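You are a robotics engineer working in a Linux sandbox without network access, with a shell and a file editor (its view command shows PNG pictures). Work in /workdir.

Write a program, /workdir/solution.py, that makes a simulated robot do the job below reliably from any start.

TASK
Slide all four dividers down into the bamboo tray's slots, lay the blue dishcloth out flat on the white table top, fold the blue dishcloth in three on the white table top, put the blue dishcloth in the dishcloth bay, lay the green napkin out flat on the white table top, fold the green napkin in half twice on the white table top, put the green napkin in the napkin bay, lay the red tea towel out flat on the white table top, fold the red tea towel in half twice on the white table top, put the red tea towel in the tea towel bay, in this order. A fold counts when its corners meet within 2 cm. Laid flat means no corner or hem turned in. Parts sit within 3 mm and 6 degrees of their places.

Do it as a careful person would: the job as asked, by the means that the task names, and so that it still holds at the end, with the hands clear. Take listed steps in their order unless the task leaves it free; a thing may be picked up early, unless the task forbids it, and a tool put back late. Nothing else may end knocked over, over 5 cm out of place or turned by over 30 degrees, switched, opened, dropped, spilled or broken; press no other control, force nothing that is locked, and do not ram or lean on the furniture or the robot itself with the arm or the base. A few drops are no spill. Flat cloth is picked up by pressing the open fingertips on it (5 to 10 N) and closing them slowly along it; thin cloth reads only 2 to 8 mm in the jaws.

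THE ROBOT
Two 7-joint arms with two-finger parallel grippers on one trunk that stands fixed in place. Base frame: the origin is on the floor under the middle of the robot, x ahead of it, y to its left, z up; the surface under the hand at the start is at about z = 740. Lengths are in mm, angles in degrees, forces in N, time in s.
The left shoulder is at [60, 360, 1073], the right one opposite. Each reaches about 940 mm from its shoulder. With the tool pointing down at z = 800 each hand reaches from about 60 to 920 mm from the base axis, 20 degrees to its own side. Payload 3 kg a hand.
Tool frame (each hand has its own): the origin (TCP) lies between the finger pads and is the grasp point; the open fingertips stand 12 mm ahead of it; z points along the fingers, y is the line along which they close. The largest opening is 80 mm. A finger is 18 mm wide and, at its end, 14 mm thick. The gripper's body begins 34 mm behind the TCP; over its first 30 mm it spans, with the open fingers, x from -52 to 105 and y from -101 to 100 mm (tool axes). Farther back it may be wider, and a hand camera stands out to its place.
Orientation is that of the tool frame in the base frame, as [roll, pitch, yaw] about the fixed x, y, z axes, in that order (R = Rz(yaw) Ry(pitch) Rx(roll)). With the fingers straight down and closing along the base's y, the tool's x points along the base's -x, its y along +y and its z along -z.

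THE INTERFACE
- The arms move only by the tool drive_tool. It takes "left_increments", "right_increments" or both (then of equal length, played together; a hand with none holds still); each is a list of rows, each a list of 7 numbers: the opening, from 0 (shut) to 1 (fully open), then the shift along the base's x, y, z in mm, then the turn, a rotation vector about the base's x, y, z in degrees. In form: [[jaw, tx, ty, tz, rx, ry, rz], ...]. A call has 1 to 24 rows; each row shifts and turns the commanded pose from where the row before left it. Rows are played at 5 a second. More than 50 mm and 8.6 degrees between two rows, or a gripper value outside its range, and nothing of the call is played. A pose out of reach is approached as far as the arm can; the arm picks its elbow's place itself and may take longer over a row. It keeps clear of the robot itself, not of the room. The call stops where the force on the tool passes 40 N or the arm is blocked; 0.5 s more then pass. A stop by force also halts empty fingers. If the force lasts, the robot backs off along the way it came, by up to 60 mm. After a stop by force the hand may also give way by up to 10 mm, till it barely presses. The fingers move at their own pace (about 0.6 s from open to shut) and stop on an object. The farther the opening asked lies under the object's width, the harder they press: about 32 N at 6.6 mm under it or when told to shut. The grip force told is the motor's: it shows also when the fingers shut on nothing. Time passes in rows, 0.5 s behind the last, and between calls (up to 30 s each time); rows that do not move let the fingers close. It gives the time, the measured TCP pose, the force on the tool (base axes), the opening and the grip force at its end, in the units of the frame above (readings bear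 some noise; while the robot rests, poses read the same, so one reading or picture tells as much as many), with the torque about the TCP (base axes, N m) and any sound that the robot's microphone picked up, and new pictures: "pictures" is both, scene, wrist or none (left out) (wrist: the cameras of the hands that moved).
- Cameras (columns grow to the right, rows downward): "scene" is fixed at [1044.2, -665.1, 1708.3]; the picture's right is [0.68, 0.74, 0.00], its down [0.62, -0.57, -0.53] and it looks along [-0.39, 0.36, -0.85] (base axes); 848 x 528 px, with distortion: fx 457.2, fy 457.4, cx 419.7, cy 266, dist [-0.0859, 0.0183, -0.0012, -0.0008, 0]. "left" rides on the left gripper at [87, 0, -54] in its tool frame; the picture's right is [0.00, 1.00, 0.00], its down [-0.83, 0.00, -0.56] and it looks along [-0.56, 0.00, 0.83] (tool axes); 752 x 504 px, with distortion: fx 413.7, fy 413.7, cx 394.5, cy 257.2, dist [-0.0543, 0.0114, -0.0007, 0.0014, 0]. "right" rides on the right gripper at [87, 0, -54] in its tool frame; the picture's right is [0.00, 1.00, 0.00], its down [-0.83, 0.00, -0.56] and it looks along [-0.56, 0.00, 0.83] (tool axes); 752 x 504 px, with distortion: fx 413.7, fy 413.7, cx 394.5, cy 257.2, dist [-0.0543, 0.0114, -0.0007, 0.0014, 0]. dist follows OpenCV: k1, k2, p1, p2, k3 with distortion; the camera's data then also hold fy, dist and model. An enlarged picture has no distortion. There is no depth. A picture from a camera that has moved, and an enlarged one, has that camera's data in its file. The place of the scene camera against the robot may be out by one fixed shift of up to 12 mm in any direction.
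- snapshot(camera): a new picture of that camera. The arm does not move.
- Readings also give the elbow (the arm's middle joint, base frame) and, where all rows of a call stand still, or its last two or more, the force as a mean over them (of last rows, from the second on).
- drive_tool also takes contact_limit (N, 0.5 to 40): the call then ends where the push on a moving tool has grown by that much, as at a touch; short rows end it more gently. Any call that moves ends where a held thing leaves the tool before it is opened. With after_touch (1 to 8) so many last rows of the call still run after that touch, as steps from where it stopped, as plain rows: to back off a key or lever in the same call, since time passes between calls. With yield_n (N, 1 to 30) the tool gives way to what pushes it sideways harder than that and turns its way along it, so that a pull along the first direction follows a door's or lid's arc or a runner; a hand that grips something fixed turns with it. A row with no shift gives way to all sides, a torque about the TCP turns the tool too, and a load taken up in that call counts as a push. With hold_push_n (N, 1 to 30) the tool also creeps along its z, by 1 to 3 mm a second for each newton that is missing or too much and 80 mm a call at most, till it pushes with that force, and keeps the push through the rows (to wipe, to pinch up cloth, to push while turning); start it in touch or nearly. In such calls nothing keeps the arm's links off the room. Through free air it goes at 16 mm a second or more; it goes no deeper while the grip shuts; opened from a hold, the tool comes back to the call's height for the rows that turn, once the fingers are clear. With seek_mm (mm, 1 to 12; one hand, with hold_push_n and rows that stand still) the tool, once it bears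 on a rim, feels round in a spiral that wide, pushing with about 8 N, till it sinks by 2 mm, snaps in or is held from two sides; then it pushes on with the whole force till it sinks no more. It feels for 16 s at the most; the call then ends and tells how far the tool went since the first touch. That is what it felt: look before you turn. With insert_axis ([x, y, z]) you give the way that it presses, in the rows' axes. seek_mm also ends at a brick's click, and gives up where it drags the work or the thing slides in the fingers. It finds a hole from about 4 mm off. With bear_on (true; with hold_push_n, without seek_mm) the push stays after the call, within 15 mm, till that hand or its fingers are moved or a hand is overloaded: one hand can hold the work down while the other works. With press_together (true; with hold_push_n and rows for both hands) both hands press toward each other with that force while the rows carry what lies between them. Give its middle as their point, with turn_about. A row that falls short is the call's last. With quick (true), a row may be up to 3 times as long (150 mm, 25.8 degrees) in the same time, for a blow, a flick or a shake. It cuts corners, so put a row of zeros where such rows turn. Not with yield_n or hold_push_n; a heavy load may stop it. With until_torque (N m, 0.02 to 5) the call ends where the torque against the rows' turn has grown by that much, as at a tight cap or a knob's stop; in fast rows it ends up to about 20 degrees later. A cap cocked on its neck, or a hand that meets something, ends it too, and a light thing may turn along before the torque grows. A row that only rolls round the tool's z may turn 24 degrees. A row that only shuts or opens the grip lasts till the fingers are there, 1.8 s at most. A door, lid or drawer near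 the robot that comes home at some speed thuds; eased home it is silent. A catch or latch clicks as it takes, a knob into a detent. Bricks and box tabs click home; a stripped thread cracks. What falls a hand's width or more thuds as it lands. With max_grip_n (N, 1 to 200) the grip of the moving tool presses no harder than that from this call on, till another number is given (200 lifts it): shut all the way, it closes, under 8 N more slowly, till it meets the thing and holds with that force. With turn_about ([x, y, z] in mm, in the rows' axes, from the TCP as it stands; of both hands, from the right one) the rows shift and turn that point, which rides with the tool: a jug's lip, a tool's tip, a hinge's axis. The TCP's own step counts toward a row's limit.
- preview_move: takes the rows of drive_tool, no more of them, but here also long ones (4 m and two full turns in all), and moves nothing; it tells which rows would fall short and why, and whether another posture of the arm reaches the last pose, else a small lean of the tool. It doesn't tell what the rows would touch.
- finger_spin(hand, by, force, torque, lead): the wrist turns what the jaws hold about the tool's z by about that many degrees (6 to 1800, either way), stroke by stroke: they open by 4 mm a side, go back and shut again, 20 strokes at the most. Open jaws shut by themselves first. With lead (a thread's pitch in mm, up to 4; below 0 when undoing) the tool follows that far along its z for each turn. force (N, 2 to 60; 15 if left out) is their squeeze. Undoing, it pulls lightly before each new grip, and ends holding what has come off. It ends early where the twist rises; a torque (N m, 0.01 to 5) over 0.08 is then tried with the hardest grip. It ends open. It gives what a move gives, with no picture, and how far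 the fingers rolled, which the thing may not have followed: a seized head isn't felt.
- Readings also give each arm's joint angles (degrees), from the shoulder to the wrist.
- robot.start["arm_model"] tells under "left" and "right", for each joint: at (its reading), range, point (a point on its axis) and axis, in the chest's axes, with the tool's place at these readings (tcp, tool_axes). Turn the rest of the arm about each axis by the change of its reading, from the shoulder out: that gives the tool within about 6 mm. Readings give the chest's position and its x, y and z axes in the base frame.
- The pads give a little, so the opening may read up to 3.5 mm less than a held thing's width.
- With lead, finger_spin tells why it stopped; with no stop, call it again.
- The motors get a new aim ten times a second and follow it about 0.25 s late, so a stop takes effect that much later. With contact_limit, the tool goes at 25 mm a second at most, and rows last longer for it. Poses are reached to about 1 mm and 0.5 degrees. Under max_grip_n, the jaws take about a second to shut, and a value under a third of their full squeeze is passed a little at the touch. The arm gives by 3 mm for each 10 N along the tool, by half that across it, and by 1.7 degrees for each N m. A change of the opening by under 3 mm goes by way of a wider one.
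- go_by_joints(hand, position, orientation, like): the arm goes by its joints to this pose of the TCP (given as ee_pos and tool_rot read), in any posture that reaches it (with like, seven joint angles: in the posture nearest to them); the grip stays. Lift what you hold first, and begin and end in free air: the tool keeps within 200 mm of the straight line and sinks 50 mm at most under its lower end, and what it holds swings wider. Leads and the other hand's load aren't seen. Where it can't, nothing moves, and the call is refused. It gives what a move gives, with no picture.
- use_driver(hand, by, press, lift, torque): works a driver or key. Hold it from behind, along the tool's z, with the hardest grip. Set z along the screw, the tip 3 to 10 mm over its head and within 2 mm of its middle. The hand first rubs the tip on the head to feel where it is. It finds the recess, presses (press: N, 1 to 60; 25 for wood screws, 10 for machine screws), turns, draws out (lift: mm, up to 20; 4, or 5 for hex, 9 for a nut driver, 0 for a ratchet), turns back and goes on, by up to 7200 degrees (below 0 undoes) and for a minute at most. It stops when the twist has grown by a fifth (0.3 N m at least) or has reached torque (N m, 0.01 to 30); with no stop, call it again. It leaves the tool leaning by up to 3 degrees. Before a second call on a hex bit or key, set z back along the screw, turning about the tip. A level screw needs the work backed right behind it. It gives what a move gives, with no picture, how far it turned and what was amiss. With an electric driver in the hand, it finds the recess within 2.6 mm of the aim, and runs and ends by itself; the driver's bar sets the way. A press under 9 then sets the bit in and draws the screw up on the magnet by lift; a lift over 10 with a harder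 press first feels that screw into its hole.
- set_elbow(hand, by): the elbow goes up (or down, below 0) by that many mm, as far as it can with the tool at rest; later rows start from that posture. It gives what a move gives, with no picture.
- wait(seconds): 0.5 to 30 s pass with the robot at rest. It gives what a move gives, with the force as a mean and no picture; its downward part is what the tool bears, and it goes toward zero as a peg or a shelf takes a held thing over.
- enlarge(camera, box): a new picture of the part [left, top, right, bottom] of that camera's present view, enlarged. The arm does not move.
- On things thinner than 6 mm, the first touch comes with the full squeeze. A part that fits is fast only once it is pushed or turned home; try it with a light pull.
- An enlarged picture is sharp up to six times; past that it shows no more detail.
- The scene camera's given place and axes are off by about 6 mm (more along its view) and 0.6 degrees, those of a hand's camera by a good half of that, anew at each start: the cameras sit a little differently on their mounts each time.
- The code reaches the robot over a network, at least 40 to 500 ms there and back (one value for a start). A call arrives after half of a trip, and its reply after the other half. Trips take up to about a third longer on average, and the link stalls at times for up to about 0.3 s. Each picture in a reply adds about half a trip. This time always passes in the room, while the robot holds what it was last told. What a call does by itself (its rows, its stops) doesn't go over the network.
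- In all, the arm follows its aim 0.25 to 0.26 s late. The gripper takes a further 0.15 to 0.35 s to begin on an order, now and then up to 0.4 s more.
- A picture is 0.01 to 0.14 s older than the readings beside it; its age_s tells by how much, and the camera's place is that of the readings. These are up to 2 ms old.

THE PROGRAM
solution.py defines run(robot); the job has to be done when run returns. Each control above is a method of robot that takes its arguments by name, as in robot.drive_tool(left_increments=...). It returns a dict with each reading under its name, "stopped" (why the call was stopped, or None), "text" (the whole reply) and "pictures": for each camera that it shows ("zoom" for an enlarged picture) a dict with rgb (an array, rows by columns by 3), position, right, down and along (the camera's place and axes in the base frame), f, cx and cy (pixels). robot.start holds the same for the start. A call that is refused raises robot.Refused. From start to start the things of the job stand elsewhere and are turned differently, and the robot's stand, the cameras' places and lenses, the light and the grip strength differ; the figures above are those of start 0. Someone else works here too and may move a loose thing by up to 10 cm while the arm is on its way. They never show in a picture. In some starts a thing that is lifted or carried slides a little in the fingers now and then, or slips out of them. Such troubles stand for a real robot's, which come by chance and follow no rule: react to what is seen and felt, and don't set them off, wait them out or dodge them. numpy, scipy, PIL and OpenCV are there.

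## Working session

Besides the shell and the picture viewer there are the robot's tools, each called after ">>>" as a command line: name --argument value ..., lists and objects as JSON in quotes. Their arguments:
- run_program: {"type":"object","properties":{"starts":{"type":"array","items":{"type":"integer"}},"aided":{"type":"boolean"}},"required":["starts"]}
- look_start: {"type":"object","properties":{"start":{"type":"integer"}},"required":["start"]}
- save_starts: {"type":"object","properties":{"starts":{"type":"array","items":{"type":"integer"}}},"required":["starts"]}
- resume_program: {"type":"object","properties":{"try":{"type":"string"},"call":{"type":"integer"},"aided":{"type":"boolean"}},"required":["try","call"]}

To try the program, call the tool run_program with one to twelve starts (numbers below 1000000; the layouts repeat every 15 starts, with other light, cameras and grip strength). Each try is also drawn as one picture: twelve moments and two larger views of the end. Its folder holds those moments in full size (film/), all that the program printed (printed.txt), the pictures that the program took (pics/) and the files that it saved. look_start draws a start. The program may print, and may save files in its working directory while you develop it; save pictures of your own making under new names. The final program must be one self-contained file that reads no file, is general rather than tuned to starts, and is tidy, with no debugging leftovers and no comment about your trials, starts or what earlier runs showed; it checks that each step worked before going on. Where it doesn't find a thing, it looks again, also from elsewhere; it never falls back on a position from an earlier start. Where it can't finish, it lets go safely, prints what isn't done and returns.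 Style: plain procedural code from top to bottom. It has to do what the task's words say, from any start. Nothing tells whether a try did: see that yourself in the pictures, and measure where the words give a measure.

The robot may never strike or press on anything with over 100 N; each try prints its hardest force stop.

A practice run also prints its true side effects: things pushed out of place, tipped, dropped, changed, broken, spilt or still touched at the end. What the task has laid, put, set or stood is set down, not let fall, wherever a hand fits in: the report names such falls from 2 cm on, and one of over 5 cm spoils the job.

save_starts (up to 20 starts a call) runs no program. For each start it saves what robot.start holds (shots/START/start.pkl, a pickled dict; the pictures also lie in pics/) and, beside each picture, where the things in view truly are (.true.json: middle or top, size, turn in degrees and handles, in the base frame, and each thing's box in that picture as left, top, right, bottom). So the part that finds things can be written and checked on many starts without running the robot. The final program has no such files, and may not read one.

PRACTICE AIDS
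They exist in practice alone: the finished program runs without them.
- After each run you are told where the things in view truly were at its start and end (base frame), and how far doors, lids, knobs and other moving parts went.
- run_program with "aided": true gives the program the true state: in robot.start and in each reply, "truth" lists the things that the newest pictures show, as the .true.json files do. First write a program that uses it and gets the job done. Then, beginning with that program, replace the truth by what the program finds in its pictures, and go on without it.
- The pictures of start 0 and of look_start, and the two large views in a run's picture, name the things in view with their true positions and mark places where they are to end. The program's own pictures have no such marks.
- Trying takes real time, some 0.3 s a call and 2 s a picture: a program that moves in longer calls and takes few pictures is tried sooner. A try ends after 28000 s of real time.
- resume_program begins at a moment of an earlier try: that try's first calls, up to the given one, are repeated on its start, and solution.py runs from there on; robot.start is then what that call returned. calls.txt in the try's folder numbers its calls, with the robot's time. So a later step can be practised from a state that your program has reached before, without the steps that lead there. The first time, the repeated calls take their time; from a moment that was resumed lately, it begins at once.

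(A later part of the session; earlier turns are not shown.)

```bash
cd /workdir && cat src/g_flatten.py
```

```text
# ---------------------------------------------------------------- laying a cloth out flat

# The ways to pinch a corner, as its depth from the tip and the fingers' gap: beside all its layers, or on the top one.
ASTRIDE, ON_TOP = (18, 60), (34, 42)


def is_flat(name, outline):
    short, long = CLOTHS[name]["sides"]
    corners = quadrangle_of(outline)
    misfit = min(np.abs(side_lengths(corners) - [a, b, a, b]).max() for a, b in ((short, long), (long, short)))
    astray, missing = departure(outline, corners)
    return (misfit < 14 and astray < 11 and missing < 9 and area_of(outline) > 0.975 * short * long
            and corners[:, 0].min() > state["edge"] and first_fold_grip(name, outline) is not None)


def rated_corners(name, outline, cut, origin, shunned):
    """The outline's corners and its point farthest from the origin, each with its worth for a pinch.

    shunned lists places that promise less, each with a radius."""
    corners = corners_of(outline, cut, CLOTHS[name]["leg"])[:8]
    distances = np.linalg.norm((outline - origin)[:, :2], axis=1) * (outline[:, 0] > state["edge"] + 25)
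    k = distances.argmax()
    if not cut[k]:
        around = outline.take(range(k - 35, k + 36), 0, mode="wrap").mean(0)
        corners.append({"tip": outline[k], "inward": bearing(around - outline[k]), "angle": 80, "rating": 0.08})
    for corner in corners:
        corner["misses"] = sum(np.linalg.norm((corner["tip"] - p)[:2]) < radius for p, radius in shunned)
        corner["worth"] = (corner["rating"] + 0.05) * 0.35 ** corner["misses"]
        corner["out"] = np.linalg.norm((corner["tip"] - origin)[:2]) / max(distances[k], 1)
    return corners


def corner_pose(hand, corner, style, toward=None):
    """The spot and orientation at which a hand pinches a corner, or None; toward is the yaw that leaves it untwisted."""
    depth, gap = style
    depth += np.clip((88 - corner["angle"]) / 5, 0, 8) + 5 * min(corner["misses"], 2)
    spot = at(corner["tip"] + depth * heading(corner["inward"]), TABLE)
    middle = bearing(spot - SHOULDER[hand]) - 45 * SIDE[hand]
    toward = middle if toward is None else toward
    wanted = toward + wrap(corner["inward"] - toward)
    yaw = np.clip(wanted, max(middle - 155, -40 * SIDE[hand] - 175), min(middle + 155, -40 * SIDE[hand] + 175))
    R = leaning(hand, spot, yaw)
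    on_table = spot[0] - abs(heading(yaw)[1]) * (gap / 2 + 7) > state["edge"] + 6 and not inside_tray(spot, 60)
    return (spot, R) if R is not None and on_table and abs(yaw - wanted) < 25 else None


def hands_fit(poses):
    """Whether both hands can stand at these spots without meeting."""
    if any(pose is None for pose in poses.values()):
        return False
    chord = at(poses["left"][0] - poses["right"][0], 0)
    facing = [-SIDE[hand] * unit(chord) @ R for hand, (_, R) in poses.items()]
    bulk = sum(max(55, 100 * abs(y) + 20 * abs(x), 115 * x + 30 * abs(y)) for x, y, _ in facing)
    arms = np.interp(bearing(chord), [0, 45, 90, 135, 180], [228, 111, 111, 168, 261])
    return 3 < bearing(chord) < 177 and np.linalg.norm(chord) > max(bulk, arms) + 15


def like_a_side(name, distance):
    """How well a distance between two corners fits a side of the cloth, from 0 to 1; the long side counts for more."""
    return max(weight * math.exp(-((distance - side + 8) / 28) ** 2) for side, weight in zip(CLOTHS[name]["sides"], (0.6, 1.0)))


def best_pair(name, corners, style):
    """The two corners that promise most when taken with both hands, as {hand: (corner, pose)}; empty if none do."""
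    best = (0.12, {})
    for right, left in itertools.permutations(corners, 2):
        distance, axis = np.linalg.norm(left["tip"] - right["tip"]), axis_from(right["tip"], left["tip"])
        merit = right["worth"] * left["worth"] * (0.2 + like_a_side(name, distance)) * (distance > 185)
        if merit > best[0]:
            poses = {"left": corner_pose("left", left, style, axis - 180), "right": corner_pose("right", right, style, axis)}
            if hands_fit(poses):
                best = (merit, {"left": (left, poses["left"]), "right": (right, poses["right"])})
    return best[1]


def best_single(corners, style):
    """The corner that promises most for one hand, as {hand: (corner, pose)}; empty if none does."""
    for corner in sorted(corners, key=lambda c: -c["worth"] * (0.3 + c["out"])):
        for hand in sorted(HANDS, key=lambda h: np.linalg.norm(corner["tip"] - SHOULDER[h])):
            pose = corner_pose(hand, corner, style)
            if pose is not None and corner["worth"] > 0.04:
                return {hand: (corner, pose)}
    return {}


def best_partner(name, corners, style, holder, trust):
    """The corner that the free hand had best take; trust tells how surely the holder has a true corner."""
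    hand, held = OTHER[holder], at(position(holder), TABLE)

    def merit(corner):
        distance = np.linalg.norm(corner["tip"] - held) + 12
        return corner["worth"] * (min(trust + 0.2, 1) * like_a_side(name, distance) + 0.4 * corner["out"] ** 2) * (distance > 150)

    for corner in sorted(corners, key=merit, reverse=True):
        ends = {hand: corner["tip"], holder: held}
        pose = corner_pose(hand, corner, style, axis_from(ends["right"], ends["left"]) - 90 - 90 * SIDE[hand])
        if merit(corner) > 0.004 and hands_fit({hand: pose, holder: (held, orientation(holder))}):
            return {hand: (corner, pose)}
    return {}


def hang_and_draw(name, hand):
    """Let the cloth hang from one hand, and draw it out over the table so that its other corners show; the hand keeps hold."""
    length, tail = math.hypot(*CLOTHS[name]["sides"]) - 16, -102 * SIDE[hand]
    end, R = work_place(710, SIDE[hand] * (length - 170)), tool(tail)

    def place(back, height, **pace):
        return carry(hand, over(end + back * heading(tail), R, height), R, **pace)

    p, now, _ = aim(hand)
    go(both(carry(hand, at([max(p[0], state["edge"] + 70), p[1]], max(p[2], TABLE + 0.8 * length)), now), park(OTHER[hand])),
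       place(length + 50, length + 40, speed=220), way(hand, rows=4))
    if has_cloth(hand):
        go(place(50, 34), place(0, 18, speed=150))


def stretch(name):
    """Lift the cloth with both hands and pull it straight between them. Gives their distance then."""
    short, long = CLOTHS[name]["sides"]
    right, left = aim("right")[0], aim("left")[0]
    span, top = np.linalg.norm((left - right)[:2]) - 6, (work_place(700), long + 5, 90)
    rise(HANDS, 90)
    if both_hold():
        go(*swing(span, (at((left + right) / 2, TABLE), 130, axis_from(right, left)), top), hold(span, *top, rows=2))
    if both_hold():
        before = position("left") - position("right")
        more = max(math.hypot(short, long) - 10 - span, 10) / 2
        go(both(*[way(hand, aim(hand)[0] + SIDE[hand] * more * heading(90), speed=25) for hand in HANDS]), contact_limit=2.5)
        span += (position("left") - position("right") - before)[1] - 8
    note("stretched", round(np.linalg.norm((left - right)[:2])), round(span), [opening(h) for h in HANDS], (state["reply"]["stopped"] or "")[:70])
    watch("taut", 150)
    return span


def lay_by_hem(span, length):
    """Draw the hanging cloth down on the table, and let its held hem go past the near edge, where that falls open."""
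    end = work_place(state["edge"] - 28)
    start = work_place(min(end[0] + length + 100, 880))
    go(hold(span, work_place(700), length + 10, 90), hold(span, start, length - 5, 90, speed=150),
       hold(span, start, length - 5, 90, rows=3), hold(span, end + [70, 0, 0], 32, 90, speed=200), hold(span, end, 8, 90, speed=150))
    laid = both_hold()
    if laid:
        let_go(HANDS)
        watch("laid", 110)
    return laid


def spread(name, span, hand):
    """Draw the hanging cloth out toward the far side, so that its lower corners show, and let go with one hand."""
    height = min(CLOTHS[name]["sides"][1], 290) - 20
    go(hold(span, work_place(530), height + 20, 90, speed=200), hold(span, work_place(530), height, 90, rows=2),
       hold(span, work_place(725), 36, 90, speed=200), hold(span, work_place(775), 12, 90, speed=150))
    spread_out = both_hold()
    if spread_out:
        let_go([hand])
    return spread_out


def draw_smooth(name, outline):
    """Press the shut fingers on the far corners and draw the cloth away by them, which rolls out what lies behind."""
    short, long = CLOTHS[name]["sides"]
    corners, (points, depths) = quadrangle_of(outline), inner_points(outline)
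    length = short if side_lengths(corners)[3] > (short + long) / 2 else long
    near_hem = min(bay_place(name)[0], 590) - short / 6 if CLOTHS[name]["thirds"] else state["edge"] + (30 if length == short else 18)
    poses, pulls = {}, {}
    for hand, corner in zip(HANDS, corners[[2, 1]]):
        spot = points[(np.linalg.norm(points - corner + [20, 14 * SIDE[hand], 0], axis=1) + 20 * np.maximum(12 - depths, 0)).argmin()]
        pulls[hand] = np.array([np.clip(near_hem + length - corner[0], 30, 150), 2 * SIDE[hand], 0])
        poses[hand] = (spot, reaching(hand, over(spot + pulls[hand], DOWN), tool(-90 * SIDE[hand])))
    if hands_fit(poses) and press_on(poses, dict.fromkeys(HANDS, 4), 4):
        go(both(*[way(hand, aim(hand)[0] + pulls[hand], speed=60) for hand in HANDS]), hold_push_n=4)
    note("drawn", pulls, state["reply"]["stopped"])
    rise(HANDS)


def lay_out_flat(name, near):
    """Take the cloth by corner after corner till two of one side are held, and lay it down by them. Gives its outline, or None."""
    short, long = CLOTHS[name]["sides"]
    last, trust, taken, shunned, doubled, lays = None, {}, {}, [], False, 0
    for _ in range(70):
        held = [hand for hand in HANDS if has_cloth(hand)]
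        if len(held) == 2:
            span, weaker = stretch(name), min(HANDS, key=trust.get)
            length = span + sum(taken.values())
            side = next((side for side in (short, long) if abs(length - side) < 25), None)
            doubled, shunned, near, last = short == long and length > 1.25 * long, [], work_place(620), None
            if both_hold() and side and lay_by_hem(span, short + long - side):
                last, lays = "laid", lays + 1
            elif both_hold() and spread(name, span, weaker):
                last, shunned = "spread", [(position(weaker), 70)]
            continue
        if held and last != "spread":
            hang_and_draw(name, held[0])
            last, shunned, doubled, near = "spread", [], False, at(position(held[0]), TABLE)
            continue
        if held:
            hand, spot = OTHER[held[0]], position(held[0])
            outline, cut = outline_of(look(hand, (590, spot[1] + 270 * SIDE[hand]), 480, -180 * SIDE[hand]), name)
            corners = [] if outline is None else rated_corners(name, outline, cut, spot, shunned)
            style = ON_TOP if doubled else ASTRIDE
            chosen = best_partner(name, corners, style, held[0], trust[held[0]]) if len(shunned) < 4 else {}
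            shot("partner %s %.2f" % (style, trust[held[0]]), outline, corners, [c["tip"] for c, _ in chosen.values()])
            if not chosen:
                set_down_cloth()
                last, shunned, near = None, [(spot, 70)], work_place(650)
                continue
        else:
            outline, cut = find_cloth(name, near)
            if outline is None or is_flat(name, outline):
                return outline
            near, share = middle_of(outline), area_of(outline) / short / long
            if last == "laid" and share > 0.55:
                shot("draw %.2f" % share, outline)
                draw_smooth(name, outline)
                last, near = "drawn", near + [60, 0, 0]
                continue
            if last == "drawn" and share > 0.95:
                shot("wait %.2f" % share, outline)
                take_reply(state["robot"].wait(seconds=8))
                last = None
                continue
            corners = rated_corners(name, outline, cut, near, shunned)
            style = ON_TOP if lays % 2 and share < 0.55 else ASTRIDE
            chosen = (last != "laid" and best_pair(name, corners, style)) or best_single(corners, style)
            shot("take %s %.2f" % (style, share), outline, corners, [c["tip"] for c, _ in chosen.values()])
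            last = None
            if not chosen:
                hand = take_heap(outline)
                trust[hand], taken[hand] = 0, 35
                continue
        pinch({hand: pose for hand, (_, pose) in chosen.items()}, dict.fromkeys(chosen, style[1]))
        for hand, (corner, (spot, _)) in chosen.items():
            trust[hand], taken[hand] = corner["rating"] + 0.25 * len(held), 5 + 0.7 * np.linalg.norm(corner["tip"] - spot)
            shunned += [(corner["tip"], 15)] * (not has_cloth(hand))
        let_go([hand for hand in chosen if not has_cloth(hand)], style[1])
    set_down_cloth()
    return None
```

```bash
cd /workdir && cat src/h_folding.py src/i_run.py dev.py exp6.py
```

```text
# ---------------------------------------------------------------- folding a cloth and putting it in its bay

FARTHEST_BAY = 735.0


def bay_place(name, inward=TRAY_WIDTH / 2, z=TABLE):
    """A point on the middle line of the cloth's bay, this far in from the outside of the tray's left wall."""
    return placed(state["tray"], [BAYS[name][0] * state["way round"], TRAY_WIDTH / 2 - inward, z - TABLE])


def grip_across(corners, share):
    """The poses for pinching a cloth at its left and right side, this share of the way along it; None if out of reach."""
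    right, left = corners[0] + share * (corners[1] - corners[0]), corners[3] + share * (corners[2] - corners[3])
    axis = axis_from(right, left)
    spots = {"left": at(left - 11 * heading(axis), TABLE), "right": at(right + 11 * heading(axis), TABLE)}
    leans = hem_leans(axis, np.linalg.norm(spots["left"] - spots["right"]))
    poses = {hand: (spot, leaning(hand, spot, *leans[hand])) for hand, spot in spots.items()}
    return poses if -15 < axis < 195 and all(R is not None for _, R in poses.values()) else None


def first_fold_grip(name, outline):
    """The poses for pinching a flat cloth to fold it along its long sides; None where it lies badly for that."""
    corners, (short, long) = quadrangle_of(outline), CLOTHS[name]["sides"]
    if CLOTHS[name]["thirds"]:
        return grip_across(corners, 2 / 3) if abs(axis_from(*corners[[0, 3]]) - 90) < 25 else None
    turned = [np.roll(corners, k, 0) for k in (0, 1, -1)]
    grips = [grip_across(c, 1 / 2) for c in turned if side_lengths(c)[3] > long - 30]
    return next((grip for grip in grips if grip), None)


def take_across(poses, gap, force):
    """Pinch with both hands. Gives the span, the middle and the axis of the line between them, or None."""
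    if poses and pinch(poses, dict.fromkeys(HANDS, gap), force):
        left, right = poses["left"][0], poses["right"][0]
        return np.linalg.norm(left - right) - 2, (left + right) / 2, axis_from(right, left)
    let_go(HANDS, gap)
    return None


def fold_in_three(name, outline, gap):
    """Carry the line two thirds of the way in over to the near hem, so that the cloth lies in three layers."""
    line = take_across(first_fold_grip(name, outline), gap, 8)
    if line:
        span, middle, axis = line
        third = CLOTHS[name]["sides"][0] / 3
        radius = third - gap / 2
        arc = ((15 - third, 18), (-0.4 * radius, 0.7 * radius), (0.3 * radius, 0.75 * radius), (0.75 * radius, 0.5 * radius), (radius - 3, 13))
        go(*[hold(span, middle + (third + s) * heading(axis + 90), height, axis, speed=80) for s, height in arc])
        watch("thirds", 80)
        if both_hold():
            release(HANDS, axis + 90, gap)
        else:
            set_down_cloth()


def fold_in_half(line, length, gap, crease, axis, tilt):
    """Lift the cloth by its middle line till both halves hang, and draw them down on the table, crease first."""
    span, middle, first_axis = line
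    free, back = (length - gap) / 2, heading(axis - 90)
    drag = 45 + tilt
    go(*swing(span, (middle, free + 25, first_axis), (crease + (free + drag) * back, free + 25, axis), speed=130),
       hold(span, crease + (free + drag) * back, free + 15, axis, tilt, rows=4))
    watch("lifted", 80)
    if both_hold():
        path = ((free + drag - 25, free - 10, 1), (free / 2 + drag / 2 + 10, free / 2 + 5, 1), (40, 25, 0.3), (0, 7, 0))
        go(*[hold(span, crease + s * back, height, axis, share * tilt, speed=120) for s, height, share in path])
        watch("down", 60)
    if both_hold():
        release(HANDS, axis + 90, gap)
    else:
        set_down_cloth()


def fold_once(name, outline, gap):
    """Fold a flat cloth into a strip that lies aslant, so that both hands fit at its middle. Gives where it is then."""
    short, middle = CLOTHS[name]["sides"][0], work_place(665, 20)
    line = take_across(first_fold_grip(name, outline), gap, 8)
    if line:
        fold_in_half(line, short, gap, middle - (short / 4 - gap / 2) * heading(-45), 45, 0)
    return middle


def fold_again(name, outline, gap):
    """Fold the strip in half, so that its tail lies in line with the bay. Gives where it is then."""
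    long = CLOTHS[name]["sides"][1]
    tail = work_place(min(bay_place(name)[0], FARTHEST_BAY), 0.35 * long - 138)
    line = take_across(grip_across(seen_along(quadrangle_of(outline), 45), 1 / 2), gap, 9)
    if line:
        fold_in_half(line, long, gap, tail - (long - gap) / 2 * heading(45), 135, 28)
    return tail - long / 4 * heading(45)


def take_crease(edge, inward):
    """Pinch a folded cloth at the middle of its last crease: one finger rests on it, the other pushes the crease to that."""
    gap, u = 40, heading(inward)
    if press_on({"right": (edge + 12 * u, tool(inward - 90))}, {"right": gap}, 3):
        p = aim("right")[0]
        go(way("right", jaw=gap * 7 / 8), way("right", p + 14 * u, jaw=0, rows=7), way("right", p + 16 * u),
           way("right", rows=2), hold_push_n=3)
    note("crease", position("right"), opening("right"), state["reply"]["stopped"])
    return has_cloth("right")


def tow(name, inward, trail):
    """Tow the held cloth over the table and the tray's wall into its bay; the hand turns as the cloth trails behind it."""
    p, R, _ = aim("right")
    offset, tail = yaw_and_swing("right", R)[0] - inward, at(p, 0) + trail * heading(inward)
    end = TRAY_WIDTH / 2 + 0.45 * trail + 5
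    entry = np.clip(TRAY_WIDTH / 2 - own_axes(state["tray"], p)[1] + 10, -90, -30)
    profile = ((entry, p[2] - TABLE + 18), (-25, 90), (30, 90), (0.6 * end, 63), (end - 25, 38), (end, 24))
    ways, p = [way("right", p + 12 * UP, speed=60)], p + 12 * UP
    for goal in [bay_place(name, depth, TABLE + height) for depth, height in profile]:
        for p in np.linspace(p, goal, 1 + math.ceil(np.linalg.norm(goal - p) / 23))[1:]:
            tail = at(p, 0) + trail * unit(tail - at(p, 0))
            ways.append(way("right", p, tool(bearing(tail - p) + offset), speed=120))
    go(*ways)
    watch("towed", 70)


def put_in_bay(name, near):
    """Bring the bay within reach, and tow the folded cloth into it."""
    if locate_tray() is not None and bay_place(name)[0] > FARTHEST_BAY + 10:
        slide_tray(state["tray"] - [bay_place(name)[0] - FARTHEST_BAY, 0, 0, 0, 0, 0])
        locate_tray()
    outline, _ = find_cloth(name, near, 380)
    if outline is None:
        return
    corners = seen_along(quadrangle_of(outline), 65)
    edge, tail = at(corners[[0, 3]].mean(0), TABLE), at(corners[[1, 2]].mean(0), TABLE)
    inward, length = bearing(tail - edge), np.linalg.norm(tail - edge)
    if CLOTHS[name]["thirds"]:
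        if pinch({"right": (edge + 20 * heading(inward), tool(inward))}, {"right": 80}, 9):
            tow(name, inward, length - 20)
        let_go(["right"], 50)
    else:
        if take_crease(edge, inward):
            tow(name, inward, length - 30)
        release(["right"], state["tray"][3] - 90, 40)


def fits_size(outline, width, length, slack):
    """Whether an outline is a rectangle of this size, closely enough for the corners of its layers to meet."""
    corners = quadrangle_of(outline)
    sides = side_lengths(corners)
    misfits = [sides - [a, b, a, b] for a, b in ((width, length), (length, width))]
    return any(-20 * slack < m.min() and m.max() < 14 * slack for m in misfits) and max(departure(outline, corners)) < 14 * slack


def stage_of(name, outline, slack):
    """How far a cloth has come, as far as its outline tells."""
    short, long = CLOTHS[name]["sides"]
    folded = (short / 3, long) if CLOTHS[name]["thirds"] else (short / 2, long / 2)
    if inside_tray(outline).any():
        in_bay = (np.abs((outline - bay_place(name)) @ axes_of(state["tray"]))[:, :2] < [BAYS[name][1] / 2 + 8, 156]).all()
        return "in its bay" if in_bay and fits_size(outline, *folded, slack + 0.4) else "crumpled"
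    if fits_size(outline, *folded, slack):
        return "folded"
    if fits_size(outline, short / 2, long, slack - 0.2):
        return "folded once"
    return "flat" if is_flat(name, outline) else "crumpled"


def put_away(name):
    """Lay a cloth flat, fold it and put it in its bay. A step that fails is repeated; a spoilt fold is begun anew."""
    stages = ["crumpled", "flat"] + ["folded once"] * (not CLOTHS[name]["thirds"]) + ["folded", "in its bay"]
    stage, near, repeats, setbacks = "crumpled", work_place(700, 250), 0, 0
    while stage != "in its bay" and setbacks < 6:
        if stage == "crumpled":
            outline = lay_out_flat(name, near)
        else:
            if stage == "folded":
                put_in_bay(name, near)
                near = bay_place(name)
            elif stage == "folded once":
                near = fold_again(name, outline, 56 + 7 * repeats)
            elif CLOTHS[name]["thirds"]:
                fold_in_three(name, outline, 42 + 5 * repeats)
            else:
                near = fold_once(name, outline, 42 + 5 * repeats)
            outline, _ = find_cloth(name, near, 400)
        if outline is None:
            break
        shown, near = stage_of(name, outline, 1 + 0.12 * setbacks), middle_of(outline)
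        shot("%s > %s" % (stage, shown), outline, marks=quadrangle_of(outline), fold=True)
        if shown == stages[stages.index(stage) + 1]:
            stage, repeats = shown, 0
        elif shown == stage and repeats < 2:
            repeats += 1
        else:
            stage, repeats, setbacks = "crumpled", 0, setbacks + 1
    return stage


# ---------------------------------------------------------------- the job

def do_job(undone):
    """Work through the job in its order, striking each step that is done from the list."""
    if not survey():
        return
    state["home"] = state["tray"].copy()
    filled = put_in_dividers()
    put_tray_back()
    if not filled:
        return
    undone.pop(0)
    calibrate_left_camera()
    names = list(CLOTHS)
    for k, name in enumerate(names):
        clear_work_area(names[k + 1:])
        if put_away(name) != "in its bay":
            break
        undone.pop(0)
    put_tray_back()


def run(robot):
    begin(robot)
    undone = ["slide the dividers into the tray's slots"] + [f"lay out and fold the {name} and put it in its bay" for name in CLOTHS]
    try:
        do_job(undone)
    except robot.Refused as refusal:
        print("Stopped, since a move was refused:", refusal)
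    set_down_cloth()
    go(both(*map(park, HANDS)))
    for step in undone:
        print("Not done:", step)
"""Development helpers: loads the source parts into one namespace and logs the calls."""
import glob, time, json, os, pickle
import numpy as np, cv2
def load_src(ns, parts=None):
    for f in sorted(glob.glob('/workdir/src/*.py')):
        if parts is None or os.path.basename(f)[0] in parts:
            exec(compile(open(f).read(), f, 'exec'), ns)
class Logged:
    def __init__(s, robot):
        s.r = robot; s.start = robot.start; s.Refused = robot.Refused; s.t0 = time.time(); s.n = 0; s.now = 0; s.cap = 1e9
        s.log = open('calls.log', 'w'); s.truth = robot.start.get('truth')
    def __getattr__(s, name):
        def call(**kw):
            if s.now > s.cap: raise Cap()
            r = getattr(s.r, name)(**kw); s.n += 1; s.now = r.get('time') or s.now
            if r.get('truth'): s.truth = r['truth']
            opts = {k: v for k, v in kw.items() if 'increments' not in k}
            hs = [h for h in ('left', 'right') if h + '_increments' in kw]
            nrows = len(kw[hs[0] + '_increments']) if hs else 0
            line = '%d real %.0f sim %s %s rows %d %s' % (s.n, time.time() - s.t0, r.get('time'), name, nrows, opts)
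            for h in hs:
                line += ' | %s %s %s f %s w %s' % (h[0], r[h + '_ee_pos'], r[h + '_tool_rot'], r.get(h + '_mean force', r[h + '_force']), r[h + '_grip_width']) + ' j ' + str([round(a) for a in r[h + '_joint angles']])
            if hs:
                tail = r['text'].split('chest axes')[-1].split('\n', 1)
                if len(tail) > 1: line += ' || ' + tail[1].replace('\n', ' / ')[:170]
                odd = [l for l in r['text'].split('chest axes')[0].split('\n') if l and not l.startswith(('time', 'left_', 'right_', 'chest')) and 'joints allow' not in l]
                if odd: line += ' ## ' + ' / '.join(odd)[:250]
            s.log.write(line + '\n'); s.log.flush()
            return r
        return call
def things(truth, name): return [t for t in truth if t['name'] == name]
def load(f):
    c = json.load(open(f[:-4] + '.json'))
    c = {k: (np.array(v) if isinstance(v, list) else v) for k, v in c.items()}
    c['rgb'] = cv2.imread(f)[..., ::-1].copy()
    return c
def top(ns, cam, box, z=742, step=1.0, grid=True):
    im = ns['sample'](cam['rgb'], ns['project'](cam, ns['plane_grid'](box, z, step)))[..., ::-1].copy()
    if grid:
        for x in range(int(np.ceil(box[0] / 50) * 50), int(box[1]), 50):
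            r = int((x - box[0]) / step); cv2.putText(im, str(x), (0, r + 4), 0, 0.35, (0, 0, 255), 1)
            for y in range(int(np.ceil(box[2] / 50) * 50), int(box[3]), 50):
                c = int((y - box[2]) / step); cv2.drawMarker(im, (c, r), (0, 0, 0), cv2.MARKER_CROSS, 3)
        for y in range(int(np.ceil(box[2] / 50) * 50), int(box[3]), 50):
            cv2.putText(im, str(y), (int((y - box[2]) / step) - 10, 10), 0, 0.35, (0, 0, 255), 1)
    return im
def quiet(ns):
    """Send the program's prints to notes.txt."""
    import builtins
    f = open('notes.txt', 'w'); np.set_printoptions(precision=2, suppress=True, linewidth=200)
    def p(*a):
        r = ns['state'].get('robot'); builtins.print('[%s]' % getattr(r, 'n', ''), *a, file=f, flush=True)
    ns['print'] = p; cv2.setNumThreads(1)
def draw(ns, view, outline, corners=(), marks=(), text='', half=None):
    c = (outline.min(0) + outline.max(0)) / 2; h = half or max(np.ptp(outline, axis=0).max() / 2 + 25, 130)
    box = (c[0] - h, c[0] + h, c[1] - h, c[1] + h); k = 2 * h / 460
    im = top(ns, view, box, 742, k)
    px = lambda p: (int((p[1] - box[2]) / k), int((p[0] - box[0]) / k))
    for p in outline[::3]: cv2.circle(im, px(p), 0, (0, 255, 255))
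    for q in corners:
        if q['rating'] > 0.04:
            cv2.line(im, px(q['tip']), px(q['tip'] - 10 * ns['heading'](q['inward'])), (0, 0, 0), 1)
            cv2.putText(im, '%d/%d' % (q['rating'] * 100, q['angle']), px(q['tip'] - 14 * ns['heading'](q['inward']) - [0, 10, 0]), 0, 0.45, (160, 0, 160), 1)
    for p in marks: cv2.circle(im, px(p), 8, (0, 200, 255), 2)
    cv2.putText(im, text, (30, 30), 0, 0.55, (0, 0, 0), 2)
    return im[:460, :460]
class Cap(Exception): pass
def dump_dividers(ns):
    """Practice only: get the dividers out of the work area by the true state."""
    st, go, way, tool, at = ns['state'], ns['go'], ns['way'], ns['tool'], ns['at']
    y = st['tray'][1]
    for rep in range(3):
        ns['look']('right', (640, y + 330), 480, 90)
        ds = [d for d in things(st['robot'].truth, 'tray divider') if d['centre'][1] > y + 200 and d['centre'][2] > 700]
        if not ds: break
        for d in sorted(ds, key=lambda d: d['centre'][0]):
            p = at(d['centre'], max(d['centre'][2] + 10, 754)); a = d['yaw'] % 180
            lean = next((l for l in range(0, 40, 2) if ns['reach_margin']('right', p, tool(a, l, a - 90)) > 0), 40)
            R = tool(a, lean, a - 90)
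            go(way('right', p - 70 * R[:, 2], R, 44 if d['centre'][2] > 755 else 70, speed=600), way('right', p, speed=200), way('right', jaw=0))
            go(way('right', p + [-20, 0, 100], speed=300), way('right', [560 + 10 * ds.index(d), y - 200, 880], tool(0), speed=600), way('right', jaw=70))
def bin_cloth(ns, name, to=None):
    st, go, way, at = ns['state'], ns['go'], ns['way'], ns['at']
    t = things(st['robot'].start['truth'], name)[0]; p = at(t['centre'], 760)
    h = 'left' if to is not None else 'right'
    if h == 'right' and ns['reach_margin'](h, p, ns['DOWN']) < -30:
        bin_cloth(ns, name, np.array([620., 0, 0])); p = np.array([620., 0, 760])
    yaw = ns['tool'](-90 * ns['SIDE'][h])
    go(ns['both'](ns['carry'](h, p + [0, 0, 90], yaw, jaw=70, speed=500), ns['park'](ns['OTHER'][h])), ns['carry'](h, p + [0, 0, 6], yaw, speed=150), way(h, jaw=0))
    to = np.array([560 + 170 * (name[0] == 'g'), st['tray'][1] - 255, 0]) if to is None else to
    go(ns['carry'](h, at(p, 990), yaw), ns['carry'](h, at(to, 990), yaw, speed=400), ns['carry'](h, at(to, 835), yaw), way(h, jaw=70), ns['carry'](h, at(to, 950), yaw, speed=400))
def sweep_dividers(ns):
    """Practice only: shove the dividers off the near edge, by the true state."""
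    st, go, way, tool, at = ns['state'], ns['go'], ns['way'], ns['tool'], ns['at']
    y = st['tray'][1]
    ds = [d for d in things(st['robot'].start['truth'], 'tray divider')]
    for rep in range(3):
        if not ds: break
        d = max(ds, key=lambda d: d['centre'][0]); x = d['centre'][0] + abs(np.cos(np.radians(d['yaw']))) * 60 + 30
        yy = d['centre'][1] if rep else np.mean([e['centre'][1] for e in ds])
        R = ns['reaching']('right', np.array([x, yy, 775]), tool(0))
        go(way('right', [x, yy, 850], R, 80, speed=600), way('right', [x, yy, 772], speed=300), way('right', [min(x, 780), yy, 770], tool(0), speed=240), way('right', [435, yy, 770], speed=240), way('right', [435, yy, 900], speed=600))
        ns['look']('right', (640, y + 330), 480, 90)
        ds = [d for d in things(st['robot'].truth, 'tray divider') if d['centre'][1] > y + 190 and d['centre'][2] > 700]

def resumed(ns, robot, edge=460, y=-505):
    robot = Logged(robot); ns['begin'](robot); st = ns['state']
    st.update(edge=edge, tray=np.array([752., y, 740, 0, 0, 0]), drop=5, n=0, k=0, bite=0, press=7, watch=lambda tag: None); st['way round'] = 1
    return robot
def zoom(ns, p, half=110):
    st = ns['state']; cam = st['scene']; c = ns['project'](cam, np.array(p, float))
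    r = st['robot'].enlarge(camera='scene', box=[int(max(c[0] - half, 0)), int(max(c[1] - half * 0.62, 0)), int(min(c[0] + half, 848)), int(min(c[1] + half * 0.62, 528))])
    st['z'] = st.get('z', 0) + 1
    cv2.imwrite('z%02d.png' % st['z'], r['pictures']['zoom']['rgb'][..., ::-1])
def restore(ns, folder):
    """Practice only: the calibration that an earlier try printed."""
    import re
    st = ns['state']
    for line in open('/workdir/runs/%s/notes.txt' % folder):
        groups = [np.array(g.split(), float) for g in re.findall(r'\[([-0-9. e]+)\]', line)[1:]]
        if ' calibrated ' in line:
            st['tray'] = groups[0]; st['mount']['right'] = groups[1]; st['edge'] = float(line.split()[-1])
        elif re.match(r'\[\d+\] left \d+ \[', line): st['mount']['left'] = groups[0]

def hooks(ns, to_file=True):
    """note, shot and watch for the development lines of src/."""
    import builtins
    st = ns['state']; f = open('notes.txt', 'w') if to_file else None
    np.set_printoptions(precision=1, suppress=True, linewidth=250, legacy='1.25'); cv2.setNumThreads(1)
    def tidy(a):
        if isinstance(a, (float, np.floating)): return round(float(a), 2)
        if isinstance(a, dict): return {k: tidy(v) for k, v in a.items()}
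        if isinstance(a, (list, tuple)): return [tidy(v) for v in a]
        return a
    def note(*a):
        builtins.print('[%s %.0f]' % (getattr(st.get('robot'), 'n', ''), st['reply']['time']), *map(tidy, a), file=f, flush=True)
    plain = ns['view_of']
    def view_of(hand):
        st['view'] = plain(hand); return st['view']
    def shot(tag, outline, corners=(), marks=(), fold=False):
        if outline is None: return note('shot', tag, None)
        st['n'] = st.get('n', 0) + 1; q = ns['quadrangle_of'](outline)
        note('shot', st['n'], tag, 'area', round(ns['area_of'](outline)), 'at', q.mean(0)[:2], ns['side_lengths'](q), np.array(ns['departure'](outline, q)))
        if 'view' in st:
            cv2.imwrite('%s%02d.png' % ('f' if fold else 'r', st['n']), draw(ns, st['view'], outline, corners, marks, '%s %s' % (st.get('k', ''), tag), 110 if fold and np.ptp(outline, axis=0).max() < 205 else None))
    def watch(tag, half):
        if tag not in st.get('watched', ()): return
        if 'scene' not in st: st['scene'] = st['robot'].snapshot(camera='scene')['pictures']['scene']
        hs = [h for h in ns['HANDS'] if ns['aim'](h)[2] < 5] or ns['HANDS']
        p = np.mean([ns['position'](h) for h in hs], 0); p[2] = (p[2] + 740) / 2
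        zoom(ns, p, half); note('watch', tag, st['z'], [ns['opening'](h) for h in hs])
    ns.update(note=note, print=note, view_of=view_of, shot=shot, watch=watch)
import sys, time, os, traceback
sys.path.insert(0, '/workdir')
import dev
dev.load_src(globals()); dev.hooks(globals())
def run(robot):
    robot = dev.Logged(robot); begin(robot)
    k = state['k'] = int(os.getcwd().split('start')[-1])
    names = list(CLOTHS); n = k % 3; name = names[n]
    state['watched'] = ('taut', 'laid', 'lifted', 'down', 'towed')
    try:
        survey(); state['home'] = state['tray'].copy()
        robot.cap = 520
        try:
            note('DIVIDERS', put_in_dividers()); put_tray_back()
        except dev.Cap:
            robot.cap = 1e9; note('DIVIDERS capped'); let_go(HANDS)
        robot.cap = 1e9
        calibrate_left_camera()
        for other in names[:n]: dev.bin_cloth(globals(), other)
        robot.cap = min(robot.now + 480, 900)
        note('CLOTH', name)
        clear_work_area(names[1:] if n < 2 else [])
        note('RESULT', put_away(name))
        put_tray_back()
    except dev.Cap:
        note('CAPPED')
    except Exception:
        note(traceback.format_exc())
```

```bash
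cd /workdir && cat src/c_wood.py src/d_dividers.py | head -330
```

```text
# ---------------------------------------------------------------- finding the tray and the dividers

# A pose is (x, y, z, yaw, pitch, roll), with the thing's own x along its long side.
# A shape is a list of boxes (x0, x1, y0, y1, z0, z1) in the thing's own axes, each with the test for its colour.
TRAY_LENGTH, TRAY_WIDTH, TRAY_FLOOR, TRAY_RIM = 504.0, 316.0, 5.0, 46.0
TRAY = [((-252, 252, -158, 158, 0, 5), is_bamboo), ((-252, 252, -158, -150, 0, 46), is_bamboo),
        ((-252, 252, 150, 158, 0, 46), is_bamboo)]
SLOTS = (-240.5, -113.5, 59.5, 240.0)
BAYS = {"blue dishcloth": (-177.0, 115.0), "green napkin": (-27.0, 161.0), "red tea towel": (150.0, 168.0)}
DIVIDER_LENGTH, DIVIDER_THICKNESS, DIVIDER_HEIGHT = 299.0, 12.0, 41.0
# Sunlight turns walnut as yellow as bamboo in the shade, so a divider is sought with three limits for its hue.
DIVIDER_SHAPES = [[((-149.5, 149.5, -6, 6, -20.5, 20.5), lambda logs, hue=hue: is_walnut(logs, hue))] for hue in (44, 49, 55)]
DIVIDER = DIVIDER_SHAPES[-1]
ON_TABLE, ANYHOW = [0, 1, 3], [0, 1, 2, 3, 4, 5]


def axes_of(pose):
    return Rotation.from_euler("ZYX", pose[3:6], degrees=True).as_matrix()


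def placed(pose, points):
    """Points given in a thing's own axes, in the base frame."""
    return np.asarray(points, float) @ axes_of(pose).T + pose[:3]


def own_axes(pose, points):
    return (np.asarray(points, float) - pose[:3]) @ axes_of(pose)


def distance_to(shape, pose, points):
    """How far each point is from a thing."""
    own = own_axes(pose, points)
    return np.min([np.linalg.norm(own - np.clip(own, box[::2], box[1::2]), axis=-1) for box, _ in shape], 0)


def slot_offset(n):
    return SLOTS[n] * state["way round"]


def tray_shape():
    """The tray with the dividers that sit in it."""
    return TRAY + [((slot_offset(n) - 6, slot_offset(n) + 6, -149.5, 149.5, 5, 46), is_walnut) for n in state["filled"]]


def outline_points(shape, k, eye):
    """Points on the edges of box k that are outlines from the eye: (places, edge directions, the box's middle there)."""
    limits = np.reshape(shape[k][0], (3, 2)).astype(float)
    found = []
    for a in range(3):
        b, c = (a + 1) % 3, (a + 2) % 3
        length = limits[a, 1] - limits[a, 0]
        for i, j in ((0, 0), (0, 1), (1, 0), (1, 1)):
            facing = [(eye[m] - limits[m, n]) * (2 * n - 1) > 0 for m, n in ((b, i), (c, j))]
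            if facing[0] != facing[1] and length > 10:
                for t in np.linspace(limits[a, 0] + 3.5, limits[a, 1] - 3.5, int(max(5, length / 10))):
                    p, middle = np.zeros(3), limits.mean(1)
                    p[[a, b, c]], middle[a] = (t, limits[b, i], limits[c, j]), t
                    found.append((p, np.eye(3)[a], middle))
    found = np.array(found)
    for box, _ in shape[:k] + shape[k + 1:]:
        with np.errstate(divide="ignore", invalid="ignore"):
            hits = (np.reshape(box, (3, 2)).T[:, None] + [[[-1.5]], [[1.5]]] - eye) / (found[:, 0] - eye)
        found = found[~(hits.min(0).max(1) < np.minimum(hits.max(0).min(1), 1.0))]
    return found[:, 0], found[:, 1], found[:, 2]


def measure_outline(view, shape, k, pose, reach):
    """Where the colour of box k ends near its expected outline: model points, their pixels, and the outward normals."""
    points, directions, middles = outline_points(shape, k, own_axes(pose, view["position"]))
    if not len(points):
        return np.zeros((0, 3)), np.zeros((0, 2)), np.zeros((0, 2))
    pixel = project(view, placed(pose, points))
    along = project(view, placed(pose, points + directions)) - pixel
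    along /= np.maximum(np.linalg.norm(along, axis=1, keepdims=True), 1e-9)
    normal = along[:, ::-1] * [1, -1]
    normal *= np.sign(((pixel - project(view, placed(pose, middles))) * normal).sum(1, keepdims=True))
    offsets = np.arange(-reach - 4, reach + 4.1, 0.5)
    lines = pixel[:, None] + offsets[None, :, None] * normal[:, None]
    colour = np.mean([sample(view["colour"], lines + m * along[:, None], 1) for m in (-2, -1, 0, 1, 2)], 0)
    usable, logs = sample(view["valid"], lines) > 0.99, np.log(colour)
    inside = shape[k][1](logs)
    edge = usable[:, :-16] & usable[:, 16:] & (inside[:, :-16] | inside[:, 3:-13]) & ~inside[:, 16:]
    step = np.linalg.norm(np.sqrt(colour[:, 6:-10]) - np.sqrt(colour[:, 10:-6]), axis=-1)
    strength = step * edge * (1 - 0.5 * (offsets[8:-8] / reach) ** 2)
    kept, best = np.flatnonzero(strength.max(1) > 0.04), strength.argmax(1)
    window = colour[kept[:, None], best[kept, None] + np.arange(3, 14)]
    change = window[:, :1] - window[:, -1:]
    share = np.clip(((window - window[:, -1:]) * change).sum(2) / np.maximum((change ** 2).sum(2), 1e-9), 0, 1)
    shifts = offsets[best[kept] + 3] + 0.5 * (share.sum(1) - 0.5)
    return points[kept], pixel[kept] + shifts[:, None] * normal[kept], normal[kept]


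def fit_outline(views, shape, pose, reaches, free=ON_TABLE, calibrate=False):
    """Refine a pose on the pictures' edges. Gives the pose, the edge points that agree, and the camera's mount."""
    start, free = np.r_[pose, np.zeros(6)], list(free) + list(range(6, 12)) * calibrate
    spread = np.array([20, 20, 10, 5, 5, 8, 2, 2, 2, 0.3, 0.3, 0.3])[free]
    best = start

    def changed(steps):
        values = start.copy()
        values[free] += steps * spread
        return values

    def mounted(values):
        return [remounted(v, values[6:]) for v in views] if calibrate else views

    def misses(steps):
        values = changed(steps)
        parts = [((project(v, placed(values, points)) - pixels) * normals).sum(1)
                 for v, (points, pixels, normals) in zip(mounted(values), edges)]
        return np.concatenate(parts + [steps])

    steps = np.zeros(len(free))
    for reach in reaches:
        edges = [[np.concatenate(part) for part in
                  zip(*[measure_outline(v, shape, k, best, reach) for k in range(len(shape))])] for v in mounted(best)]
        if free:
            steps = optimize.least_squares(misses, steps, loss="cauchy", f_scale=reach / 3, ftol=1e-3, xtol=1e-3).x
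            best = changed(steps)
    points = np.concatenate([e[0] for e in edges])
    return best[:6], points[np.abs(misses(steps)[:len(points)]) < 1.2], best[6:]


def best_rectangle(score, box, step, length, width, rim, bearings):
    """The pose at which a rectangle covers the most of the score while its rim covers the least."""
    half = int((math.hypot(length, width) / 2 + rim) / step) + 1
    xs, ys = np.meshgrid(*[np.arange(-half, half + 1) * step] * 2, indexing="ij")
    best = (-np.inf, None)
    for angle in bearings:
        u = heading(angle)
        beyond = np.maximum(np.abs(xs * u[0] + ys * u[1]) - length / 2, np.abs(ys * u[0] - xs * u[1]) - width / 2)
        inside = np.clip(0.5 - beyond / step, 0, 1)
        ring = np.clip(0.5 - (beyond - rim) / step, 0, 1) - inside
        kernel = inside / inside.sum() - 0.5 * ring / ring.sum()
        response = cv2.filter2D(np.float32(score), -1, np.float32(kernel), borderType=cv2.BORDER_CONSTANT)
        i, j = np.unravel_index(response.argmax(), response.shape)
        if response[i, j] > best[0]:
            best = (response[i, j], np.array([box[0] + i * step, box[2] + j * step, TABLE, angle, 0, 0]))
    return best


def table_edge(views):
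    """The x of the table's near edge, or None."""
    box = (330, 700, -700, 700)
    white = table_map(views, box, TABLE, 2, is_table)
    dark, pale = white < 0.3, white > 0.7
    rise = (dark[:-6] & dark[2:-4] & pale[4:-2] & pale[6:]).sum(1)
    return box[0] + 2 * (np.convolve(rise, np.ones(2), "same").argmax() + 3.0) if rise.max() > 40 else None


def search_tray(views):
    """The tray's rough pose from its colour, or None."""
    box = (150, 1150, -950, 50)
    score = np.nan_to_num(2 * table_map(views, box, TABLE + 20, 8, lambda logs: is_bamboo(logs) | is_walnut(logs)) - 1)
    score[:int((state["edge"] + 10 - box[0]) / 8)] = 0
    value, pose = best_rectangle(score, box, 8, TRAY_LENGTH, TRAY_WIDTH + 10, 30, np.arange(-39, 40, 3.0))
    return pose if value > 0.45 else None


def tray_is_pinned(points):
    """Whether the edge points found fix the tray both lengthwise and across."""
    across = (np.abs(points[:, 1]) > 157).sum()
    return (np.abs(points[:, 1]) < 149).sum() >= 20 and across >= 25


def inside_tray(points, margin=0.0):
    own = own_axes(state["tray"], points)
    return (np.abs(own[..., 0]) < TRAY_LENGTH / 2 + margin) & (np.abs(own[..., 1]) < TRAY_WIDTH / 2 + margin)


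def bars(cells, width, step):
    """The middles and bearings of bars of a divider's length and of this width that the points fill."""
    if len(cells) < 100:
        return []
    origin = cells.mean(0)
    cells = cells - origin
    half = int(np.linalg.norm(cells, axis=1).max()) + width
    counts = np.array([np.bincount(np.int32(cells @ heading(a + 90) + half + 0.5), minlength=2 * half + 2)
                       for a in np.arange(180) + 0.37], float)
    kernel = np.r_[[-0.06 * width] * 5, 0, 0, np.ones(width - 1), 0, 0, [-0.06 * width] * 5]
    response = ndimage.convolve1d(counts, kernel, axis=1) * step * step / (width * DIVIDER_LENGTH)
    peaks = np.argwhere((response == ndimage.maximum_filter(response, (9, 15))) & (response > 0.25))
    found = []
    for angle, offset in sorted(peaks, key=lambda k: -response[tuple(k)])[:7]:
        u, v = heading(angle + 0.37), heading(angle + 90.37)
        along = cells[np.abs(cells @ v - (offset - half)) < width / 2] @ u
        filled = np.convolve(np.bincount(np.int32(along - along.min())), np.ones(int(DIVIDER_LENGTH)))
        middle = along.min() + np.flatnonzero(filled >= 0.99 * filled.max()).mean() + 1 - DIVIDER_LENGTH / 2
        found.append((origin + middle * u + (offset - half) * v, angle + 0.37))
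    return found


def spine(pose):
    return placed(pose, [(x, 0, 0) for x in range(-140, 141, 10)])


def best_dividers(views, shape, guesses, reaches, free, least, known):
    """Those guesses that the pictures bear out once they are refined, the best first."""
    rated = []
    for guess in guesses:
        pose, points, _ = fit_outline(views, shape, guess, reaches, free)
        shown = np.concatenate([seen(v, spine(pose)) for v in views])
        walnut = np.concatenate([shape[0][1](sample(v["logs"], project(v, spine(pose)))) for v in views])
        lowest = pose[2] - np.abs(axes_of(pose)[2]) @ DIVIDER[0][0][1::2]
        borne = TABLE - 6 < lowest < TABLE + TRAY_RIM + 8 and (pose[0] > state["edge"] or inside_tray(pose[:3]))
        if borne and shown.sum() >= 15 and walnut[shown].mean() > 0.8 and len(points) > least * shown.sum():
            rated.append((len(points), pose))
    found = []
    for _, pose in sorted(rated, key=lambda r: -r[0]):
        others = [(DIVIDER, other) for other in known + found] + [(tray_shape(), state["tray"])]
        if all((distance_to(*other, spine(pose)) < 2).mean() < 0.2 for other in others):
            found.append(pose)
    return found


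def standing_dividers(views, box, least=0.8):
    """The dividers that stand on the table within the box (x0, x1, y0, y1); least is how plainly they must show."""
    box = (max(box[0], state["edge"] - 2), *box[1:])
    grid = plane_grid(box, TABLE + DIVIDER_HEIGHT / 2, 2.0)
    layers = np.array([table_map(views, box, TABLE + z, 2.0, DIVIDER[0][1]) for z in (12, 37)])
    solid = ~(layers < 0.9).any(0) & np.isfinite(layers).any(0) & ~inside_tray(grid, 5)
    guesses = [np.r_[middle, angle, 0, 0] for middle, angle in bars(grid[solid], 12, 2.0)]
    return best_dividers(views, DIVIDER, guesses, (5, 2), ON_TABLE, least, [])


def stray_dividers(views, shape, box, standing):
    """The dividers that lie or lean anywhere within the box, on the table or the tray, the plainest first."""
    guesses = []
    for z in (8, 24, 40, 56):
        grid = plane_grid(box, TABLE + z, 3.0)
        searched = np.where(inside_tray(grid, 10), shape is not DIVIDER, grid[..., 0] > state["edge"])
        cells = grid[searched & (table_map(views, box, TABLE + z, 3.0, shape[0][1]) > 0.9)]
        for known, pose in [(DIVIDER, other) for other in standing] + [(tray_shape()[3:], state["tray"])]:
            if known and len(cells):
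                cells = cells[distance_to(known, pose, cells + (25 - z) * UP) > 6]
        for width, roll in ((12, 0), (36, 90)):
            guesses += [np.r_[middle, angle, 0, roll] for middle, angle in bars(cells, width, 3.0)[:2]]
    return best_dividers(views, shape, guesses, (14, 7, 3, 2), ANYHOW, 0.7, standing)


# ---------------------------------------------------------------- putting the dividers in

GRIP_HEIGHT = 36.0
CARRY_HEIGHT = TABLE + TRAY_RIM + GRIP_HEIGHT + 22


def survey():
    """Find the table's edge and the tray, and learn how the right camera sits on its mount."""
    views, pose = [], None
    for target, tilt in (((700, -480), 24), ((620, -300), 0), ((620, -650), 0)):
        if pose is None:
            views.append(look("right", target, 500, 0, park("left"), tilts=(tilt,)))
            state["edge"] = table_edge(views)
            pose = None if state["edge"] is None else search_tray(views)
    for _ in range(3):
        if pose is None:
            return False
        views = [look("right", pose[:2] + [20, 0], 420, 170),
                 look("right", pose[:2] + [0, 20], 420, 90),
                 look("right", pose[:2] + [-100, 20], 300, 50, tilts=(34,)),
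                 look("right", pose[:2] + [-110, 0], 380, 0, tilts=(20,))]
        pose = search_tray(views[1:2])
        if pose is not None:
            pose = fit_outline(views[1:2], TRAY, pose, (16, 6))[0]
            pose, points, mount = fit_outline(views, TRAY, pose, (14, 8, 4, 2), calibrate=True)
            views = [remounted(v, mount) for v in views]
            if all(len(fit_outline([v], TRAY, pose, (2,), free=[])[1]) > 30 for v in views):
                break
    else:
        return False
    state["mount"]["right"] = mount
    state["edge"] = table_edge(views) or state["edge"]
    state["tray"] = pose
    labels = [placed(pose, [[(side * x + dx, y, TRAY_FLOOR) for y in range(-44, 45, 2)]
                            for x, _ in BAYS.values() for dx in (-5, 0, 5)]) for side in (1, -1)]
    lettering = [np.abs(np.diff(sample(views[1]["logs"], project(views[1], p))[..., 0], 2)).mean() for p in labels]
    state["way round"] = 1 if lettering[0] > lettering[1] else -1
    note("calibrated", pose, len(points), mount, lettering, state["edge"])
    return True


def locate_tray():
    """Measure the tray's pose anew; gives the picture, or None where the tray isn't found."""
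    for height, yaw in ((420, 90), (480, 150), (500, 30)):
        view = look("right", state["tray"][:2] + [0, 20], height, yaw)
        pose, points, _ = fit_outline([view], tray_shape(), state["tray"], (10, 4, 2))
        if not tray_is_pinned(points):
            pose = search_tray([view])
            if pose is None:
                continue
            pose, points, _ = fit_outline([view], tray_shape(), pose, (24, 10, 4, 2))
        if tray_is_pinned(points):
            state["tray"] = pose
            note("tray", pose[[0, 1, 3]], len(points))
            return view
    return None


def slot_place(n, tray=None):
    return placed(state["tray"] if tray is None else tray, [slot_offset(n), 0, 0])


def holds(hand, width):
    return abs(opening(hand) - width) < 4


def let_go_of_wood(hand="right", gap=28):
    go(way(hand, jaw=gap), way(hand, at(aim(hand)[0], max(aim(hand)[0][2], CARRY_HEIGHT) + 10), speed=200))


def slide_tray(goal):
    """Slide the tray over the table to a pose, by the seated divider that is best in reach."""
    def ease(n):
        ends = [slot_place(n, pose) + (TRAY_RIM + 30) * UP for pose in (state["tray"], goal)]
        return min(0, *[reach_margin("right", p, DOWN) for p in ends]) - abs(slot_offset(n)) / 50

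    n = max(state["filled"], key=ease)
    grip, R = slot_place(n) + (TRAY_RIM - 3) * UP, tool(state["tray"][3] + 90)
    go(way("right", at(grip, CARRY_HEIGHT), R, 28, speed=450))
    if not go(way("right", grip + 22 * UP), way("right", grip, speed=60))["stopped"]:
        go(way("right", jaw=0))
        if holds("right", DIVIDER_THICKNESS):
            go(way("right", at(slot_place(n, goal), grip[2]), tool(goal[3] + 90), speed=110))
            state["tray"] = goal.copy()
    let_go_of_wood()


def finger_room(p, R, gap, others):
```

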